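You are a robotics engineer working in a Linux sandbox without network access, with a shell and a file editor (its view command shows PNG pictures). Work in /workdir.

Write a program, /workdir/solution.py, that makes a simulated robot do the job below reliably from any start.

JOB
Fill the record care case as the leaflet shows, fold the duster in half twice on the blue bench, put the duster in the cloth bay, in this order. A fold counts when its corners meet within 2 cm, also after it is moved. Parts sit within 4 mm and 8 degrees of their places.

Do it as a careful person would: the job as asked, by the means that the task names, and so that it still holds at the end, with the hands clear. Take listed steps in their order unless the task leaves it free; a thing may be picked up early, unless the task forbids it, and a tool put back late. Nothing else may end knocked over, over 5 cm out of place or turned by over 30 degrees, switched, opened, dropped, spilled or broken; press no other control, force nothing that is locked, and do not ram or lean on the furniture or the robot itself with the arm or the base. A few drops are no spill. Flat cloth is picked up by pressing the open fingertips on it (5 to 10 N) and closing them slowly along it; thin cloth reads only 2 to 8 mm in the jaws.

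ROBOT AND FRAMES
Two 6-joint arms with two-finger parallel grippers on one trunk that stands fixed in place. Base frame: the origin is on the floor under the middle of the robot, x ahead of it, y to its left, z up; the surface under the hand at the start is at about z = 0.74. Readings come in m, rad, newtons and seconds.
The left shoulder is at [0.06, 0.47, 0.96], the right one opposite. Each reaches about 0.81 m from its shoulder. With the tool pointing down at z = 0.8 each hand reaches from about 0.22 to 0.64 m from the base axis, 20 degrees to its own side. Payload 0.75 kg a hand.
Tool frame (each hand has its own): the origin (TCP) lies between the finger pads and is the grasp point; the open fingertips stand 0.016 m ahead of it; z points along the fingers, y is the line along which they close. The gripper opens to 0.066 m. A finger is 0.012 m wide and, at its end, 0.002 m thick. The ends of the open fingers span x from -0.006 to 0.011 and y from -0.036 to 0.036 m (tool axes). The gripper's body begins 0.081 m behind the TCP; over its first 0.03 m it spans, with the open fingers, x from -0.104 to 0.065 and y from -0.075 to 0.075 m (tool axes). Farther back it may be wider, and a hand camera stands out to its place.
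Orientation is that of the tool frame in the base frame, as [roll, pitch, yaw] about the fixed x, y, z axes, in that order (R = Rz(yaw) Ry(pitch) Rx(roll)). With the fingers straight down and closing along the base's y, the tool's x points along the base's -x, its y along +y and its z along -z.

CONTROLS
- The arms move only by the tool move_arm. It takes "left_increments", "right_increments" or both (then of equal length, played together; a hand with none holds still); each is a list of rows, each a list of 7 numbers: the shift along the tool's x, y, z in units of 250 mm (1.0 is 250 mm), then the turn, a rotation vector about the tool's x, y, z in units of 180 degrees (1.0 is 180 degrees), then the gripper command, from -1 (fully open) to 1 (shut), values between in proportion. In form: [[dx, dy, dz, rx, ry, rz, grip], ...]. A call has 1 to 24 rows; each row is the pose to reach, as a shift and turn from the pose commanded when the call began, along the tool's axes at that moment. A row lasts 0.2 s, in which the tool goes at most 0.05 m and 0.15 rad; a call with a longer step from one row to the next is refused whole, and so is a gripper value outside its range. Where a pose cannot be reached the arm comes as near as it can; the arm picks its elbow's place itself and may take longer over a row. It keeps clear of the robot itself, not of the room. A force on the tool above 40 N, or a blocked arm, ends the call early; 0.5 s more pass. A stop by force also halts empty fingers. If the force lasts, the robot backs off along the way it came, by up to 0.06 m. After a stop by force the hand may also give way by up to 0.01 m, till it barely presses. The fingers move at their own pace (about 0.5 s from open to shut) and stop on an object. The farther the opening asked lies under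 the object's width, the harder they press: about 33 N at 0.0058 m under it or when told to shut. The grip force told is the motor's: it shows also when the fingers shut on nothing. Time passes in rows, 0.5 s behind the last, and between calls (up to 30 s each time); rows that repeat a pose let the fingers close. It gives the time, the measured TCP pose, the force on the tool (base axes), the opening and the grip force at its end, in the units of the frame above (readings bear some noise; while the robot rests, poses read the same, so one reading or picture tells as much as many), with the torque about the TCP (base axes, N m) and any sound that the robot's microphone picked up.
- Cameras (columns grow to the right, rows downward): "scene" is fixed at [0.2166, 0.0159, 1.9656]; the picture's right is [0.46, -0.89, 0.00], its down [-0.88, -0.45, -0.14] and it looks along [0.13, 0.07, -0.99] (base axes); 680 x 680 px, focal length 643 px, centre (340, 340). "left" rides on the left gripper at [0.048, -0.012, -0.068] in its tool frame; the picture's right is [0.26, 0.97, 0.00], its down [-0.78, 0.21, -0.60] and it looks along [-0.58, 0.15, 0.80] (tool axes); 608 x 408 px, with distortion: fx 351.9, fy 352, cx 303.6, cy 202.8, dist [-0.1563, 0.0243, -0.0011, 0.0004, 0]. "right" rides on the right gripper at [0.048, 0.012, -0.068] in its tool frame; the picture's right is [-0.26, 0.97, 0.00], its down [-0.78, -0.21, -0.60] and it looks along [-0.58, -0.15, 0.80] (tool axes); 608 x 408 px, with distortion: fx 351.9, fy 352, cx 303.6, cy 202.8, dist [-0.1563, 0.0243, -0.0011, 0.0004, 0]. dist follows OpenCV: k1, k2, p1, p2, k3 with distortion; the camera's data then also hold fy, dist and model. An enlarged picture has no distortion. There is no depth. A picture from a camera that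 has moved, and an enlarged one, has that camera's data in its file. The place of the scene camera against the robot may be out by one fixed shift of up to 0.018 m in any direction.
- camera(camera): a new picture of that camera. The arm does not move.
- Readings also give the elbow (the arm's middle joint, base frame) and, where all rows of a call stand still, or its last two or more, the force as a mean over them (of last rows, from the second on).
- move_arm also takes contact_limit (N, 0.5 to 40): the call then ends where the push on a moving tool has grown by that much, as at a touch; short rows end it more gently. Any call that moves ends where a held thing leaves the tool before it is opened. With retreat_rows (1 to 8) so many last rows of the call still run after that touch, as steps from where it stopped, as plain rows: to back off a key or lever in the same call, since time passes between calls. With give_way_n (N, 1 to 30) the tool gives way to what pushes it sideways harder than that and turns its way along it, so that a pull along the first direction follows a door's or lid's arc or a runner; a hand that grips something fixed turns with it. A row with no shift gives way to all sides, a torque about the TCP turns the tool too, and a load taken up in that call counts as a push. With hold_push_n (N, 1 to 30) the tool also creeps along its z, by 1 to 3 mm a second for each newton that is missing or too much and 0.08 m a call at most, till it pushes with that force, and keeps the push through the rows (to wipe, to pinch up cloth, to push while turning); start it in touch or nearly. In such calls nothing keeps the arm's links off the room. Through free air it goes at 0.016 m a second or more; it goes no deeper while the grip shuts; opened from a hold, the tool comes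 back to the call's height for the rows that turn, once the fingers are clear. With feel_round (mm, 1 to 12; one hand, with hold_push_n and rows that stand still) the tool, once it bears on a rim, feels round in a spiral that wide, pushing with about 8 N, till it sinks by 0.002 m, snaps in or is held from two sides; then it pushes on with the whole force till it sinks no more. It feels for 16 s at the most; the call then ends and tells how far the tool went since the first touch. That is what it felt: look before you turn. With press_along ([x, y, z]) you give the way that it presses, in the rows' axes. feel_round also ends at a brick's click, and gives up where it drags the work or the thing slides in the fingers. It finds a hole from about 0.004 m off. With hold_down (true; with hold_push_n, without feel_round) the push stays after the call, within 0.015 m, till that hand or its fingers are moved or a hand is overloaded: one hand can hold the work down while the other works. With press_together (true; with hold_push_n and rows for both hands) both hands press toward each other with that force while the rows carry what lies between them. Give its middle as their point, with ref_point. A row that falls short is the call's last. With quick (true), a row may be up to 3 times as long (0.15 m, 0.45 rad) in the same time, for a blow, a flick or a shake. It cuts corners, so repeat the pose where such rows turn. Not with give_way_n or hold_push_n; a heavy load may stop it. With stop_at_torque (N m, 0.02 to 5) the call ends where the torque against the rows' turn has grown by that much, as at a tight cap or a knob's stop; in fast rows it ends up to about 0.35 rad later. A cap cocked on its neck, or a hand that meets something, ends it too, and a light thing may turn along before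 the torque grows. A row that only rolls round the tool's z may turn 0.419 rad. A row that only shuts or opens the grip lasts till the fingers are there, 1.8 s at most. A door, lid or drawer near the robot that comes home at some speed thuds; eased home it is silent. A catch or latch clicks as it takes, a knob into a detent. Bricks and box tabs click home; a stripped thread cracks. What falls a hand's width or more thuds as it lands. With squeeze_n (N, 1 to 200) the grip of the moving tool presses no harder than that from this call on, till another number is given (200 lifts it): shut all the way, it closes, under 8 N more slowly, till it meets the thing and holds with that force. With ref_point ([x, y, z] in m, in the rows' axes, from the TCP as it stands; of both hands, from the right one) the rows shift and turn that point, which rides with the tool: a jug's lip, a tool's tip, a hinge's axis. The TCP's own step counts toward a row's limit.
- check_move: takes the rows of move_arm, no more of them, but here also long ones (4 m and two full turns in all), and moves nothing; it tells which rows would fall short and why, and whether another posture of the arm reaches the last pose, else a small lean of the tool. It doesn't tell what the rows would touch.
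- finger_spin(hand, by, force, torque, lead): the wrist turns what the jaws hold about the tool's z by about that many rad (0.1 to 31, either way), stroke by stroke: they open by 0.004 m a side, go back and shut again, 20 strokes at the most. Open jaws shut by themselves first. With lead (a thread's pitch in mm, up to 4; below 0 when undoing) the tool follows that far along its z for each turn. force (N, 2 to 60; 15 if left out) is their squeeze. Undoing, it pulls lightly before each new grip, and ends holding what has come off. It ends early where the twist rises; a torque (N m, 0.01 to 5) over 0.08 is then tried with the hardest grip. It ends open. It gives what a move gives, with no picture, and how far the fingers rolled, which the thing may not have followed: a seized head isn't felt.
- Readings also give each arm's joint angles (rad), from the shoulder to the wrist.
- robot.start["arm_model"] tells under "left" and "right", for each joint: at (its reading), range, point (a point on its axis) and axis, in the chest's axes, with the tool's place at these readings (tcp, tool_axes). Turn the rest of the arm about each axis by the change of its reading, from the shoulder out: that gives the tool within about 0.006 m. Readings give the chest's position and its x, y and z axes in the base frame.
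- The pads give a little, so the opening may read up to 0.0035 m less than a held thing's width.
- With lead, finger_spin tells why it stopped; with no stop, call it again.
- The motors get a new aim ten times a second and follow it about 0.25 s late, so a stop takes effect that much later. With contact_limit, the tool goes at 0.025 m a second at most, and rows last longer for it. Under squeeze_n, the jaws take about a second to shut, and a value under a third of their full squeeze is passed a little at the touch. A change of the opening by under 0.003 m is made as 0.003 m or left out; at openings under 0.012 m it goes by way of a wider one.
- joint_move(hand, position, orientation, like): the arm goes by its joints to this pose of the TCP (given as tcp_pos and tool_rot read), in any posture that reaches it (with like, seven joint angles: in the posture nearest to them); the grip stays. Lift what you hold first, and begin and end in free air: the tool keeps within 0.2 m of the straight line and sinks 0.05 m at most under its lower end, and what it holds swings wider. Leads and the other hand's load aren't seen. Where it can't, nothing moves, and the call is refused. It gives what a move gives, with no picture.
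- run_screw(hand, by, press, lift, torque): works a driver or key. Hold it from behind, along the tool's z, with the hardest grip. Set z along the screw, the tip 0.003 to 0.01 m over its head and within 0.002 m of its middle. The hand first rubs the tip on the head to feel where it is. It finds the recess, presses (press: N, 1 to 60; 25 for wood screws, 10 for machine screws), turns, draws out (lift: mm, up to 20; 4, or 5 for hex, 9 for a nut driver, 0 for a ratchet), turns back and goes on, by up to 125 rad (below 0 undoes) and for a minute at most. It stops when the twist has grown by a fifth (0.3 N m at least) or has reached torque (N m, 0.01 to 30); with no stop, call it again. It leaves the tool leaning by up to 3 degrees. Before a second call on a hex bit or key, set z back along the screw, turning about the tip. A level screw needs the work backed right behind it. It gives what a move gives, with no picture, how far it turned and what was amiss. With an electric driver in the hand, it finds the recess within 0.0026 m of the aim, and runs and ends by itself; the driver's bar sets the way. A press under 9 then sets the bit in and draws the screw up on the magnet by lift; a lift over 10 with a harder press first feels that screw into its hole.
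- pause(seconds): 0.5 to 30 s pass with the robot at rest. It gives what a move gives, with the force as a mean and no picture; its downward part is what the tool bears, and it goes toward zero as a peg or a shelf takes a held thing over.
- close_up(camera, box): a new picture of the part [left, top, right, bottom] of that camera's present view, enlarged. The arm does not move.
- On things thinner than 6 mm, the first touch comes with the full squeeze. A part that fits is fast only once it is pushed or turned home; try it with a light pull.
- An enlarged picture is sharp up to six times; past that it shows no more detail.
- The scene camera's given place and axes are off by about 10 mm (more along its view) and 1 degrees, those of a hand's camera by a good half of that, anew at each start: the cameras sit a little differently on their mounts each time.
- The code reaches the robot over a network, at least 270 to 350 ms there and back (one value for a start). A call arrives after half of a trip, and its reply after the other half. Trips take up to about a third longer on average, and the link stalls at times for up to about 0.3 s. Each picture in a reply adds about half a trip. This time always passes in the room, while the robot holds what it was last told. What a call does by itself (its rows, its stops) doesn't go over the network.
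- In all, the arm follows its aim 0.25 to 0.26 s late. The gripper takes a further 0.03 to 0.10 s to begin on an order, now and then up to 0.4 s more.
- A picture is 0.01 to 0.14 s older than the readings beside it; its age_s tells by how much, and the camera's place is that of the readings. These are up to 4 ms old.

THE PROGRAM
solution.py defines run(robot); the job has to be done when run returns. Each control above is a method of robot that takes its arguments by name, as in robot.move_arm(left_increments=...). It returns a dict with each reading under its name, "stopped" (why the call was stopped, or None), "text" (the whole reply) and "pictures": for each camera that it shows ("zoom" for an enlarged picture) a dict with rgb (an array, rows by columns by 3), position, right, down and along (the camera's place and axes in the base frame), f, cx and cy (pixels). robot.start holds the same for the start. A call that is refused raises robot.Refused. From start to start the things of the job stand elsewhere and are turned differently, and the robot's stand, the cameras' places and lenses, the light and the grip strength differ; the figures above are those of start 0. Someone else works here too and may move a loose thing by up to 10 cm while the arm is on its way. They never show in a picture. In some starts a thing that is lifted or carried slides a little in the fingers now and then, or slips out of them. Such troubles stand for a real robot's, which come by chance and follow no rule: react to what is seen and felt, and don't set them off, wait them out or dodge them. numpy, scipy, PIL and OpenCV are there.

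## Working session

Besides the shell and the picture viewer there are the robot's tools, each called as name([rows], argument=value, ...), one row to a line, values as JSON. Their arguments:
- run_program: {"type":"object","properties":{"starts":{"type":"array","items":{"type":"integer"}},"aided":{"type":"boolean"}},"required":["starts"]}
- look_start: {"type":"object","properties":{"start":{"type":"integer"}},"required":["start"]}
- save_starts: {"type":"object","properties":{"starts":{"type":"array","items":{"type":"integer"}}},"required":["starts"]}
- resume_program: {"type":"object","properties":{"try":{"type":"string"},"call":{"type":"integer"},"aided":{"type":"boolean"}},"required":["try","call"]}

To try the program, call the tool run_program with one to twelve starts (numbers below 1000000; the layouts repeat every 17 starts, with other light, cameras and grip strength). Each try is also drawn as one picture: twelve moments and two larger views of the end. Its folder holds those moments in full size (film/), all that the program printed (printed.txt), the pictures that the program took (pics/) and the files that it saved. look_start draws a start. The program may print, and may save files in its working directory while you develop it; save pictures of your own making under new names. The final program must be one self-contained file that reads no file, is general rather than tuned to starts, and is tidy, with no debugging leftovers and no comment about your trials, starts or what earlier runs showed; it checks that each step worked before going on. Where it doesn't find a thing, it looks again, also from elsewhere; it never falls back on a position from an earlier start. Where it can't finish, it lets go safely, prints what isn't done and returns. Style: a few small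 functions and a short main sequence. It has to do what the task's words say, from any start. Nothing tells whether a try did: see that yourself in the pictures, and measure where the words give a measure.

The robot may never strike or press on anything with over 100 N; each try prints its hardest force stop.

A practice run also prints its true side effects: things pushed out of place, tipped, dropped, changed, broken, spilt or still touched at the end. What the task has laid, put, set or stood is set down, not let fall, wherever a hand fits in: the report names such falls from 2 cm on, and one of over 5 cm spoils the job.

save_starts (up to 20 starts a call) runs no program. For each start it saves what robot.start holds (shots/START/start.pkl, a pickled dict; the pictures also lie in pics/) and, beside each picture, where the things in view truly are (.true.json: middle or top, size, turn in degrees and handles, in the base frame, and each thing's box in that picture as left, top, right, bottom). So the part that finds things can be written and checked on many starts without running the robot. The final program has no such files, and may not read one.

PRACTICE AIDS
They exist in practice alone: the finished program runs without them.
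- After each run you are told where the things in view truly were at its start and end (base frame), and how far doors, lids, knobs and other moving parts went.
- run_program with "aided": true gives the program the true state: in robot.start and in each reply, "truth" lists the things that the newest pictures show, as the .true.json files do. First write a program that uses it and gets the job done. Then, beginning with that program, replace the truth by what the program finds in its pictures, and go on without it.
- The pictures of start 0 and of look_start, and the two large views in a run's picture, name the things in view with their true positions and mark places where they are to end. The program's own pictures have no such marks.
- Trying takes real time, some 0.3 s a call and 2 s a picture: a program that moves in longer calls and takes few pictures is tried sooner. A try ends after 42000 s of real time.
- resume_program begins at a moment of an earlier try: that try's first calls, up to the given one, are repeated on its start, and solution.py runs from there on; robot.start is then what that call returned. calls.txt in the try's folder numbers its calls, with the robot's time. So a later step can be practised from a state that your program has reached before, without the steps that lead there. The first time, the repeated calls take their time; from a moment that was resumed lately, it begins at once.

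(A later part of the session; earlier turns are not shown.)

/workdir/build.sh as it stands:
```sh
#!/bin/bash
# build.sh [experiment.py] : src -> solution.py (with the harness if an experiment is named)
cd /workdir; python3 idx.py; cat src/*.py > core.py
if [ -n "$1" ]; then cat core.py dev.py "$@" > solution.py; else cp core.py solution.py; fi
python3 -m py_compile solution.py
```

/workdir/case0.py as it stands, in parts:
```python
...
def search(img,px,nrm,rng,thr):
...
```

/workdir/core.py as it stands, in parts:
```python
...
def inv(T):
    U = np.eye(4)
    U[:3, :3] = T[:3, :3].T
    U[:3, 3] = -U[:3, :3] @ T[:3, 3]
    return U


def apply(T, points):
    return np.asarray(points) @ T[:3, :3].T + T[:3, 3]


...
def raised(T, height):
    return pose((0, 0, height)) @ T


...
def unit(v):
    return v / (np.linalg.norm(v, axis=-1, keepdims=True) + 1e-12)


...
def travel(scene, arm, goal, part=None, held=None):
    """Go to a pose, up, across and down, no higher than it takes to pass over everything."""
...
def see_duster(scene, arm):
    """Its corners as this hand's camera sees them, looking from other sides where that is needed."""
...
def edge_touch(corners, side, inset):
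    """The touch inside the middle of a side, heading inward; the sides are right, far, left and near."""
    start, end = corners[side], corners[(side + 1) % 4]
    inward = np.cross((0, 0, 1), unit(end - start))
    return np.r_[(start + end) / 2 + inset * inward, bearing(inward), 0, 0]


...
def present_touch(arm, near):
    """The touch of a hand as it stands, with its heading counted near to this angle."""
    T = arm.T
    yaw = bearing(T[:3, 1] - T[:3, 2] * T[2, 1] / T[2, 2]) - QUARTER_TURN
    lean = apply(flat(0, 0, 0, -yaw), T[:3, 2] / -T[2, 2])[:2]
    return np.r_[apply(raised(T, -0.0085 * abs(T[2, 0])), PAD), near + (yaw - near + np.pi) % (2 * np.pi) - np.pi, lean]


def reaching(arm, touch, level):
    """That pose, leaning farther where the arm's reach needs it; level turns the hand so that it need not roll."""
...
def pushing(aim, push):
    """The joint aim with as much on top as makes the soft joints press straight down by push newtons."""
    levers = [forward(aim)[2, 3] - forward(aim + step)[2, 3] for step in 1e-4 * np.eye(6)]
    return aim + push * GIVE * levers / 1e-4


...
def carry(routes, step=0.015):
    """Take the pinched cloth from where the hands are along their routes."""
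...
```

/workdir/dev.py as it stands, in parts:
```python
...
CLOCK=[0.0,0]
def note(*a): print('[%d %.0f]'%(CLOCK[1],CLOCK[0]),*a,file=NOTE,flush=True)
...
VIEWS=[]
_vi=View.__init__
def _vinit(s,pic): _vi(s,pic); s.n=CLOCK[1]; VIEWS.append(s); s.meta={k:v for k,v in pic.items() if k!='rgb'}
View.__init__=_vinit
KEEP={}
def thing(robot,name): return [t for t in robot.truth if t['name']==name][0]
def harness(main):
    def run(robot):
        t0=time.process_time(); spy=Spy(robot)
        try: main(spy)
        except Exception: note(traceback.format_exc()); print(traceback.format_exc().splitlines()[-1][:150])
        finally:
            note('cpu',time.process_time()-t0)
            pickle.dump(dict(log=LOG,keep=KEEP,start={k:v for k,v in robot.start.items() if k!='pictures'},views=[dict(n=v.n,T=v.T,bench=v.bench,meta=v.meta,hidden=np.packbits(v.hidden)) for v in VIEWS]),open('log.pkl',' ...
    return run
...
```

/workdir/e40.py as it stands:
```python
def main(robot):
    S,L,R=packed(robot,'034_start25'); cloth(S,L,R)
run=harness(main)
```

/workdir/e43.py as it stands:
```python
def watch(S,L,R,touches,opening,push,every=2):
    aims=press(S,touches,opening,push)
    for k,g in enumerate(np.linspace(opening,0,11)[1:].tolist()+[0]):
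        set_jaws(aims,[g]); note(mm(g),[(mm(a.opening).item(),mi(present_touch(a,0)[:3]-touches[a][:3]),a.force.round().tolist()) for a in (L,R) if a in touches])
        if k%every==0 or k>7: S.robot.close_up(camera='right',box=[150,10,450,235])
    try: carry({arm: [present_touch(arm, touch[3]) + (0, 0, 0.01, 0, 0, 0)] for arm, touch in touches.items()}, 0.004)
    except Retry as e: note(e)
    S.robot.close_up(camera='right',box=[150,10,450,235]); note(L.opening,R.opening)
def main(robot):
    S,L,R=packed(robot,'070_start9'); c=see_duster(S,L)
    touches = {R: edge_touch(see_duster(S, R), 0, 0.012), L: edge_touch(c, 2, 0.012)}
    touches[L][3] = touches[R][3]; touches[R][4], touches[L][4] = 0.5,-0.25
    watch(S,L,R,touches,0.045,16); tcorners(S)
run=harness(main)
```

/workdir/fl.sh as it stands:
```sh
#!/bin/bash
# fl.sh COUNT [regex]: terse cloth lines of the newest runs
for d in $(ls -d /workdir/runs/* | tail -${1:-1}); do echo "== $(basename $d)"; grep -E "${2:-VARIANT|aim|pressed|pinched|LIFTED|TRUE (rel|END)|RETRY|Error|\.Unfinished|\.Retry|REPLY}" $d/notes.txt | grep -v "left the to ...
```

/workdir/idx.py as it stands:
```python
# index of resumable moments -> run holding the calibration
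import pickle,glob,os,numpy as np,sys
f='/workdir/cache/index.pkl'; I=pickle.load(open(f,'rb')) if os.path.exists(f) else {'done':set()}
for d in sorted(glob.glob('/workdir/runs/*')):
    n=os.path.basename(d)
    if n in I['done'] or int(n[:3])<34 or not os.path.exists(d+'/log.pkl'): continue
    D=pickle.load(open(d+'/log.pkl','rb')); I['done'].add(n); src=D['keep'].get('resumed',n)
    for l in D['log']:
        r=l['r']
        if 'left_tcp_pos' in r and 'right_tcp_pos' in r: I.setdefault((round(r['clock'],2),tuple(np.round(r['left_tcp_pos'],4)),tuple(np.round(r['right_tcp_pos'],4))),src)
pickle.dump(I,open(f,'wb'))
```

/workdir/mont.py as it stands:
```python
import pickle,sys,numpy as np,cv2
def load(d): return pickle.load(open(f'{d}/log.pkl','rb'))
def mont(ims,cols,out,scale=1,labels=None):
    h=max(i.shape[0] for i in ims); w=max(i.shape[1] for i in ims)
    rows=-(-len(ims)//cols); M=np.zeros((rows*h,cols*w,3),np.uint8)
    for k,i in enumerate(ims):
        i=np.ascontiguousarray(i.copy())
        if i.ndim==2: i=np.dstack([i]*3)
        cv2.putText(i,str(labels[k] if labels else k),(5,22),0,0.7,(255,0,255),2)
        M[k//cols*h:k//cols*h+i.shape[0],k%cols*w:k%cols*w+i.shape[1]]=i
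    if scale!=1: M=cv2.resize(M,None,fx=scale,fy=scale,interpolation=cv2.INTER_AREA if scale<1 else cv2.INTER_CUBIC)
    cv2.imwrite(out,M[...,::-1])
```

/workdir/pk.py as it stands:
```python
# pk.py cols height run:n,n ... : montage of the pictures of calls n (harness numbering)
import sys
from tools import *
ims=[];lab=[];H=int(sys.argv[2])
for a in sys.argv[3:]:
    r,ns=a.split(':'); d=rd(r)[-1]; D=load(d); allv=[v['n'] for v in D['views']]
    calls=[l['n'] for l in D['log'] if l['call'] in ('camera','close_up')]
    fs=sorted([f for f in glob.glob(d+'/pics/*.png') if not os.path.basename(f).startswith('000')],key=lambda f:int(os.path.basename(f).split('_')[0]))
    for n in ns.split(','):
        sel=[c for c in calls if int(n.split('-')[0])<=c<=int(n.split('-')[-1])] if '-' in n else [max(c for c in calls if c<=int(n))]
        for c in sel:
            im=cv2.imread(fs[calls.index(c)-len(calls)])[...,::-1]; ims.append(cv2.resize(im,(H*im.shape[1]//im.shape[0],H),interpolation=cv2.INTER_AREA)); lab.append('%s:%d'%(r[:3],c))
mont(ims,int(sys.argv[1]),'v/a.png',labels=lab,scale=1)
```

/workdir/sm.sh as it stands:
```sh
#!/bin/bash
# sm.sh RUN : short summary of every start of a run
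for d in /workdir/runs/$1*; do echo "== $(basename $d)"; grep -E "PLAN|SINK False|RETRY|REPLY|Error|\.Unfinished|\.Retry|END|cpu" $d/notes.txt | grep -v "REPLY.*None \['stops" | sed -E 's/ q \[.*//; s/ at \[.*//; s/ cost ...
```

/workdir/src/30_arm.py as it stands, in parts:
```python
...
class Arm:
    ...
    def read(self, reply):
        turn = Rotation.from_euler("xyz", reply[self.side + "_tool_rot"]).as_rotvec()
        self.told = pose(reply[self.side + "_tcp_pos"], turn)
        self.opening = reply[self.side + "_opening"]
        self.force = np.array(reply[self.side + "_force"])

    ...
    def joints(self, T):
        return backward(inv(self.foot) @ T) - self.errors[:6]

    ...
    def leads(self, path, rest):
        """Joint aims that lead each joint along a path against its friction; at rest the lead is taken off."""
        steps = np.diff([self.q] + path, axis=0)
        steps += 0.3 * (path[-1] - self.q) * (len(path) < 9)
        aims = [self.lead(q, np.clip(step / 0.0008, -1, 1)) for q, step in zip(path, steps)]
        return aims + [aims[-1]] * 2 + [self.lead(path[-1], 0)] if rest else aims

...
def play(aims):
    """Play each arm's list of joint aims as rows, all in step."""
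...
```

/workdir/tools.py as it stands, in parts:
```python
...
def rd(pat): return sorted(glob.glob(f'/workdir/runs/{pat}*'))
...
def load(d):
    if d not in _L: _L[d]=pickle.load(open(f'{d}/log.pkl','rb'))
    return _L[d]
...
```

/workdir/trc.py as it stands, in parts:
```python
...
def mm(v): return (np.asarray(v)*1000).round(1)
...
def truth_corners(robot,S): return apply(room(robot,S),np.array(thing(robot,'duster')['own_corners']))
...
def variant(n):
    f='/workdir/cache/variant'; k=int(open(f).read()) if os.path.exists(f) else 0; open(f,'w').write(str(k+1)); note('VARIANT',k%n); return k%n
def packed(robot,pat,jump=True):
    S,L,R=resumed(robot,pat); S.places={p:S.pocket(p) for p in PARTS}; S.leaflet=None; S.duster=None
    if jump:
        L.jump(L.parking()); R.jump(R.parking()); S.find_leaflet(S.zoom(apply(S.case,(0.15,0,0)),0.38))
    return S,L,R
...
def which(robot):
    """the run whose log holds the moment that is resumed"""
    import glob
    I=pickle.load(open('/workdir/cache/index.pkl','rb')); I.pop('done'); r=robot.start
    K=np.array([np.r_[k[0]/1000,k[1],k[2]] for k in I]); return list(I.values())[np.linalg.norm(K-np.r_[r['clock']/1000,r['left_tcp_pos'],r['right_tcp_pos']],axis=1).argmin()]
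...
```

```bash
cd /workdir
python3 - <<'E'
s=open('dev.py').read()
s=s.replace("""def _vinit(s,pic): _vi(s,pic); s.n=CLOCK[1]; VIEWS.append(s); s.meta={k:v for k,v in pic.items() if k!='rgb'}""",
"""def _vinit(s,pic):
    _vi(s,pic); s.n=CLOCK[1]; VIEWS.append(s); s.meta={k:v for k,v in pic.items() if k!='rgb'}
    if len(VIEWS)>22: o=VIEWS[-20]; o.rgb=o.smooth=None; o.hidden=np.packbits(o.hidden); o.packed=True""")
s=s.replace("hidden=np.packbits(v.hidden)","hidden=v.hidden if getattr(v,'packed',0) else np.packbits(v.hidden)")
open('dev.py','w').write(s)
E
cat > f3.py <<'E'
# fold-2 pinch experiments with corner tracking
def cn(S):
    S.robot.camera(camera='scene'); return apply(inv(S.case),truth_corners(S.robot,S))*1000
def gathers(c,c0):
    """for far top, far bottom, near top, near bottom: inward shift at the open edge / at the crease"""
    far=np.argsort(-c0[:,0])[:2]; near=np.argsort(-c0[:,0])[2:]; out=[]
    for pair,s in ((far,-1),(near,1)):
        for k in sorted(pair,key=lambda k:k not in TOP):
            d=c[k]-c0[k]; out.append('%d/%d'%(round(s*d[0]),round(s*d[0]-d[1])))
    return ' '.join(out)
TOP=[0,1]
def pinch2(S,L,R,insetR=0.007,insetL=0.012,leanR=0.5,leanL=-0.25,wR=0.045,wL=0.045,FR=25,FL=25,track=True,lagR=0,lagL=0,steps=10,pull=0):
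    corners=see_duster(S,L); seen=see_duster(S,R); c0=cn(S); TOP[:]=[k for k in range(4) if c0[k,2]>c0[[3,2,1,0][k] if abs(c0[0,0]-c0[3,0])<50 else [1,0,3,2][k],2]]
    tR=edge_touch(seen,0,insetR)+(0,0,0,0,leanR,0); tL=np.r_[edge_touch(corners,2,insetL)[:3],tR[3],leanL,0]
    touches={R:tR,L:tL}; W={R:wR,L:wL}; F={R:FR,L:FL}; lag={R:lagR,L:lagL}; aims={}
    for arm,t in touches.items():
        T=reaching(arm,t,True); arm.grip=W[arm]; travel(S,arm,raised(T,0.04))
        down=arm.leads([arm.joints(raised(T,h)) for h in np.linspace(0.036,0,13)],False)
        aims[arm]=down+[pushing(down[-1],F[arm]*s) for s in (0.5,1,1,1)]
    play(aims); aims={a:r[-1] for a,r in aims.items()}
    p={a:apply(inv(S.case),present_touch(a,1.57)[:3])*1000 for a in touches}
    note('pressed inset R %.1f L %.1f'%(p[R][1]-c0[:,1].mean()+149.7,c0[:,1].mean()-p[L][1]),'dx R %.1f L %.1f'%(p[R][0]-c0[:,0].mean(),p[L][0]-c0[:,0].mean()),'F',R.force[2],L.force[2],'top',TOP,gathers(cn(S),c0))
    ways={a:a.joints(reaching(a,t+(0,pull*(1 if a is L else -1),0,0,0,0),True))-a.joints(reaching(a,t,True)) for a,t in touches.items()}
    for k in range(1,steps+2+max(lagR,lagL)):
        for a in touches: a.grip=W[a]*(1-np.clip((k-lag[a])/steps,0,1))
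        for _ in range(2):
            with suppress(Retry):
                play({a:[aim+min(k/steps,1)*ways[a]] for a,aim in aims.items()}); break
        if track and k%2==0:
            note(' step',k,mm(R.opening),mm(L.opening),gathers(cn(S),c0),'F',R.force[2],L.force[2])
            for a in touches: S.robot.close_up(camera=a.side,box=[130,0,560,260])
    note(' closed',mm(R.opening),mm(L.opening),gathers(cn(S),c0))
    carry({a:[present_touch(a,1.57)+(0,0,0.01,0,0,0)] for a in touches},0.004)
    note('pinched',mm(R.opening),mm(L.opening),gathers(cn(S),c0))
    for a in touches: S.robot.close_up(camera=a.side,box=[130,0,560,260])
    carry({a:[present_touch(a,1.57)+(0,0,0.15,0,0,0)] for a in touches})
    c=cn(S); h={a:apply(inv(S.case),present_touch(a,1.57)[:3])*1000 for a in touches}
    u=unit(h[L]-h[R]); s=(c-h[R])@u; d=np.linalg.norm(c-h[R]-s[:,None]*u,axis=1); P=np.c_[s,d]
    note('HANG',str(P.round().astype(int).tolist()).replace(' ',''),'spread %d'%np.linalg.norm(P[:,None]-P,axis=-1).max())
E
cat > e60.py <<'E'
VARS=[dict(insetR=0.003,FR=26,FL=26)]
def main(robot):
    S,L,R=packed(robot,which(robot)); v=VARS[variant(len(VARS))]; note(v); pinch2(S,L,R,**v)
run=harness(main)
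E
echo 0 > cache/variant; ./build.sh trc.py f3.py e60.py; sed -n '338,346p' runs/136_start78/calls.txt
```

```text
338 901.8 s joint_move
339 908.1 s move_arm
340 911.6 s move_arm
341 912.8 s joint_move
342 913.3 s close_up
343 914.0 s camera
344 920.4 s move_arm
345 922.4 s move_arm
346 922.9 s camera
```

resume_program(try="136_start78", call=342, aided=true)

```text
start 78: the program ran to its end; ended at 1004 s after 57 calls; force stops 0; side effects: rk cloth is still touched; picture: runs/137_start78/film.png
truly, at the start (base frame, m): wash bottle middle [0.626, -0.09, 0.788], turned -96.0 degrees; stylus fluid bottle middle [0.606, -0.249, 0.771], turned -94.0 degrees; stylus brush middle [0.486, -0.365, 0.761], turned -86.0 degrees; record weight middle [0.555, -0.09, 0.762], turned -82.0 degrees; single adapter middle [0.629, -0.157, 0.754], turned -88.0 degrees; bubble level middle [0.549, -0.235, 0.753], turned -74.0 degrees; record brush middle [0.542, 0.041, 0.755], turned -88.0 degrees; spare stylus pod middle [0.611, -0.318, 0.756], turned -96.0 degrees; duster middle [0.47, 0.271, 0.742], its own corners [[0.301, 0.39, 0.741], [0.341, 0.115, 0.741], [0.637, 0.146, 0.741], [0.594, 0.438, 0.741]], 98% lying open; blue bench top [0.625, 0.1, 0.74], turned -90.0 degrees; cloth bay top [0.4, -0.071, 0.746], turned -90.0 degrees
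truly, at the end (base frame, m): wash bottle middle [0.467, -0.201, 0.794], turned -52.0 degrees; stylus fluid bottle middle [0.467, -0.256, 0.777], turned -109.0 degrees; stylus brush middle [0.468, -0.309, 0.767], turned -86.0 degrees; bubble level middle [0.401, -0.312, 0.759], turned 16.0 degrees; record brush middle [0.336, -0.224, 0.761], turned -90.0 degrees; spare stylus pod middle [0.336, -0.308, 0.762], turned 0.0 degrees; duster middle [0.437, 0.149, 0.831], its own corners [[0.446, 0.215, 0.762], [0.417, 0.219, 0.768], [0.425, 0.221, 0.76], [0.442, 0.217, 0.76]], 7% lying open; blue bench top [0.625, 0.1, 0.74], turned -90.0 degrees; cloth bay top [0.401, -0.071, 0.746], turned -90.0 degrees; record care case middle [0.401, -0.155, 0.755], turned -90.0 degrees; leaflet middle [0.815, -0.055, 0.873], turned -105.0 degrees
```

```bash
cd /workdir; W=150 ./fl.sh 1 'inset|step|closed|pinched|HANG|Error|REPLY'; grep -c . runs/137_start78/notes.txt; python3 - <<'E'
from tools import *
d=rd('137')[0]; D=load(d); print([l['n'] for l in D['log'] if l['call']=='close_up'])
E
```

```text
== 137_start78
3 {insetR: 0.003 FR: 26 FL: 26}
23 pressed inset R 11.0 L 10.0 dx R 5.4 L 1.8 F 25.7 26.1 top [0] 0/0 0/0 1/1 1/1
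26 step 2 36.3 35.9 3/5 4/5 8/4 7/3 F 25.0 27.5
31 step 4 27.0 27.0 8/7 8/6 13/7 12/6 F 25.5 25.0
36 step 6 17.0 17.8 12/7 12/6 18/12 17/10 F 25.8 25.6
42 step 8 7.4 11.8 13/10 13/9 20/18 20/18 F 31.5 28.6
47 step 10 1.9 3.7 13/11 14/11 21/18 21/18 F 31.5 27.3
51 closed 1.9 3.7 13/11 14/11 21/18 21/18
53 pinched 1.9 3.3 15/14 15/12 21/18 21/18
57 HANG [[128,134],[133,129],[134,135],[129,135]] spread 7
15
[3, 27, 28, 32, 33, 37, 38, 43, 44, 48, 49, 54, 55]
```

```bash
cd /workdir && python3 pk.py 6 230 137:27,32,37,43,48,54,28,33,38,44,49,55
```

```text
(no output)
```

View /workdir/v/a.png

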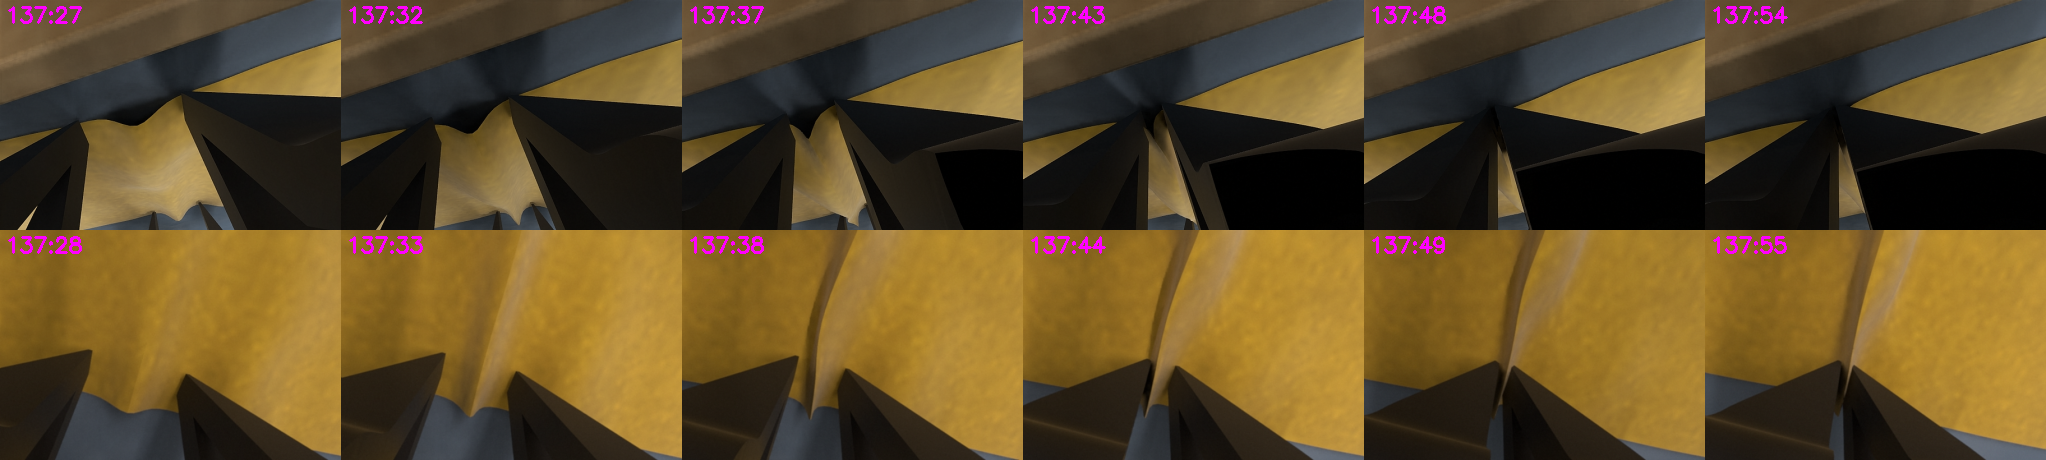

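```bash
cd /workdir && sed -i 's/TOP\[:\]=\[k for k in range(4) if .*/TOP[:]=[0,1]/' f3.py && python3 - <<'E'
s=open('f3.py').read()
s=s.replace("""        if track and k%2==0:
            note(' step',k,mm(R.opening),mm(L.opening),gathers(cn(S),c0),'F',R.force[2],L.force[2])
            for a in touches: S.robot.close_up(camera=a.side,box=[130,0,560,260])""","""        if track and k%2==0:
            S.robot.close_up(camera='left',box=[130,0,560,260]); note(' step',k,mm(R.opening),mm(L.opening),gathers(apply(inv(S.case),truth_corners(S.robot,S))*1000,c0),'F',R.force[2],L.force[2])""")
open('f3.py','w').write(s)
E
./build.sh trc.py f3.py e60.py
```

```text
(no output)
```

resume_program(try="136_start78", call=342, aided=true)

```text
start 78: the program ran to its end; ended at 1000 s after 47 calls; force stops 0; side effects: rk cloth is still touched; picture: runs/138_start78/film.png
truly, at the start (base frame, m): wash bottle middle [0.626, -0.09, 0.788], turned -96.0 degrees; stylus fluid bottle middle [0.606, -0.249, 0.771], turned -94.0 degrees; stylus brush middle [0.486, -0.365, 0.761], turned -86.0 degrees; record weight middle [0.555, -0.09, 0.762], turned -82.0 degrees; single adapter middle [0.629, -0.157, 0.754], turned -88.0 degrees; bubble level middle [0.549, -0.235, 0.753], turned -74.0 degrees; record brush middle [0.542, 0.041, 0.755], turned -88.0 degrees; spare stylus pod middle [0.611, -0.318, 0.756], turned -96.0 degrees; duster middle [0.47, 0.271, 0.742], its own corners [[0.301, 0.39, 0.741], [0.341, 0.115, 0.741], [0.637, 0.146, 0.741], [0.594, 0.438, 0.741]], 98% lying open; blue bench top [0.625, 0.1, 0.74], turned -90.0 degrees; cloth bay top [0.4, -0.071, 0.746], turned -90.0 degrees
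truly, at the end (base frame, m): wash bottle middle [0.467, -0.201, 0.794], turned -52.0 degrees; stylus fluid bottle middle [0.467, -0.256, 0.777], turned -109.0 degrees; stylus brush middle [0.468, -0.309, 0.767], turned -86.0 degrees; bubble level middle [0.401, -0.312, 0.759], turned 16.0 degrees; record brush middle [0.336, -0.224, 0.761], turned -90.0 degrees; spare stylus pod middle [0.336, -0.308, 0.762], turned 0.0 degrees; duster middle [0.432, 0.15, 0.829], its own corners [[0.442, 0.221, 0.762], [0.414, 0.225, 0.767], [0.429, 0.225, 0.761], [0.435, 0.222, 0.761]], 6% lying open; blue bench top [0.625, 0.1, 0.74], turned -90.0 degrees; cloth bay top [0.401, -0.071, 0.746], turned -90.0 degrees; record care case middle [0.401, -0.155, 0.755], turned -90.0 degrees; leaflet middle [0.815, -0.055, 0.873], turned -105.0 degrees
```

resume_program(try="136_start78", call=342, aided=true)

```text
start 78: the program ran to its end; ended at 994 s after 41 calls; force stops 0; side effects: rk cloth is still touched; picture: runs/139_start78/film.png
truly, at the start (base frame, m): wash bottle middle [0.626, -0.09, 0.788], turned -96.0 degrees; stylus fluid bottle middle [0.606, -0.249, 0.771], turned -94.0 degrees; stylus brush middle [0.486, -0.365, 0.761], turned -86.0 degrees; record weight middle [0.555, -0.09, 0.762], turned -82.0 degrees; single adapter middle [0.629, -0.157, 0.754], turned -88.0 degrees; bubble level middle [0.549, -0.235, 0.753], turned -74.0 degrees; record brush middle [0.542, 0.041, 0.755], turned -88.0 degrees; spare stylus pod middle [0.611, -0.318, 0.756], turned -96.0 degrees; duster middle [0.47, 0.271, 0.742], its own corners [[0.301, 0.39, 0.741], [0.341, 0.115, 0.741], [0.637, 0.146, 0.741], [0.594, 0.438, 0.741]], 98%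 lying open; blue bench top [0.625, 0.1, 0.74], turned -90.0 degrees; cloth bay top [0.4, -0.071, 0.746], turned -90.0 degrees
truly, at the end (base frame, m): wash bottle middle [0.467, -0.201, 0.794], turned -52.0 degrees; stylus fluid bottle middle [0.467, -0.256, 0.777], turned -109.0 degrees; stylus brush middle [0.468, -0.309, 0.767], turned -86.0 degrees; record weight middle [0.401, -0.204, 0.768], turned -38.0 degrees; single adapter middle [0.402, -0.263, 0.76], turned 152.0 degrees; bubble level middle [0.401, -0.312, 0.759], turned 16.0 degrees; record brush middle [0.336, -0.224, 0.761], turned -90.0 degrees; spare stylus pod middle [0.336, -0.308, 0.762], turned 0.0 degrees; duster middle [0.436, 0.158, 0.743], its own corners [[0.542, 0.257, 0.742], [0.302, 0.222, 0.742], [0.298, 0.219, 0.741], [0.562, 0.245, 0.741]], 48% lying open; blue bench top [0.625, 0.1, 0.74], turned -90.0 degrees; cloth bay top [0.401, -0.071, 0.746], turned -90.0 degrees; record care case middle [0.401, -0.155, 0.755], turned -90.0 degrees; leaflet middle [0.815, -0.055, 0.873], turned -105.0 degrees
<run_path>.Retry: the duster is not in the jaws
```

resume_program(try="136_start78", call=342, aided=true)

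```text
start 78: the program ran to its end; ended at 1001 s after 48 calls; force stops 0; side effects: rk cloth is still touched; picture: runs/140_start78/film.png
truly, at the start (base frame, m): wash bottle middle [0.626, -0.09, 0.788], turned -96.0 degrees; stylus fluid bottle middle [0.606, -0.249, 0.771], turned -94.0 degrees; stylus brush middle [0.486, -0.365, 0.761], turned -86.0 degrees; record weight middle [0.555, -0.09, 0.762], turned -82.0 degrees; single adapter middle [0.629, -0.157, 0.754], turned -88.0 degrees; bubble level middle [0.549, -0.235, 0.753], turned -74.0 degrees; record brush middle [0.542, 0.041, 0.755], turned -88.0 degrees; spare stylus pod middle [0.611, -0.318, 0.756], turned -96.0 degrees; duster middle [0.47, 0.271, 0.742], its own corners [[0.301, 0.39, 0.741], [0.341, 0.115, 0.741], [0.637, 0.146, 0.741], [0.594, 0.438, 0.741]], 98% lying open; blue bench top [0.625, 0.1, 0.74], turned -90.0 degrees; cloth bay top [0.4, -0.071, 0.746], turned -90.0 degrees
truly, at the end (base frame, m): wash bottle middle [0.467, -0.201, 0.794], turned -52.0 degrees; stylus fluid bottle middle [0.467, -0.256, 0.777], turned -109.0 degrees; stylus brush middle [0.468, -0.309, 0.767], turned -86.0 degrees; bubble level middle [0.401, -0.312, 0.759], turned 16.0 degrees; record brush middle [0.336, -0.224, 0.761], turned -90.0 degrees; spare stylus pod middle [0.336, -0.308, 0.762], turned 0.0 degrees; duster middle [0.431, 0.15, 0.831], its own corners [[0.441, 0.219, 0.763], [0.412, 0.221, 0.766], [0.425, 0.222, 0.761], [0.437, 0.22, 0.761]], 6% lying open; blue bench top [0.625, 0.1, 0.74], turned -90.0 degrees; cloth bay top [0.401, -0.071, 0.746], turned -90.0 degrees; record care case middle [0.401, -0.155, 0.755], turned -90.0 degrees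; leaflet middle [0.815, -0.055, 0.873], turned -105.0 degrees
```

```bash
cd /workdir; W=120 ./fl.sh 3 'pressed|step|closed|pinched|HANG|Error|REPLY'
```

```text
== 138_start78
23 pressed inset R 11.3 L 10.5 dx R 6.5 L 2.3 F 27.2 27.2 top [0 1] 0/1 0/0 2/2 1/1
26 step 2 35.5 36.3 4/7 4/6 7/7 7/6 F 25.6 26.4
29 step 4 26.3 26.3 8/12 8/10 13/10 12/8 F 26.6 24.5
32 step 6 17.8 17.8 13/16 13/15 17/13 17/12 F 27.8 24.5
36 step 8 7.8 8.1 12/18 12/16 18/15 18/14 F 25.9 27.2
39 step 10 2.2 3.3 14/18 14/17 20/17 20/15 F 29.2 27.8
41 closed 2.2 3.3 14/18 14/17 20/17 20/15
43 pinched 2.2 3.3 16/19 16/18 19/16 19/15
47 HANG [[134,134],[139,130],[138,135],[135,135]] spread 6
== 139_start78
23 pressed inset R 10.5 L 10.4 dx R 6.4 L 3.2 F 27.5 24.4 top [0 1] 0/0 0/0 0/0 0/0
26 step 2 35.9 34.4 8/0 7/0 5/3 6/4 F 26.6 26.7
29 step 4 27.4 27.0 13/1 9/-2 10/4 11/4 F 26.3 26.1
32 step 6 18.5 17.8 20/0 16/-3 14/6 15/6 F 29.8 23.6
35 step 8 8.9 11.1 25/0 19/-5 17/10 18/10 F 27.3 24.6
38 step 10 0.0 1.9 40/4 20/-8 19/13 20/12 F 26.6 24.3
40 closed 0.0 1.9 40/4 20/-8 19/13 20/12
== 140_start78
23 pressed inset R 11.8 L 10.6 dx R 6.2 L 1.4 F 23.6 26.1 top [0 1] 0/0 0/0 1/1 1/1
26 step 2 36.3 35.9 3/4 4/4 8/3 8/3 F 26.1 27.1
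29 step 4 26.6 26.6 8/4 8/4 13/8 12/7 F 27.0 26.0
33 step 6 16.6 18.1 12/10 12/9 18/10 17/8 F 35.6 24.7
36 step 8 10.7 9.2 13/11 13/9 18/9 18/9 F 27.4 28.3
40 step 10 1.9 3.3 15/15 15/13 19/16 19/15 F 28.3 31.3
42 closed 1.9 3.3 15/15 15/13 19/16 18/14
44 pinched 1.9 3.3 17/16 17/15 18/16 18/15
48 HANG [[134,134],[139,131],[138,136],[135,135]] spread 5
```

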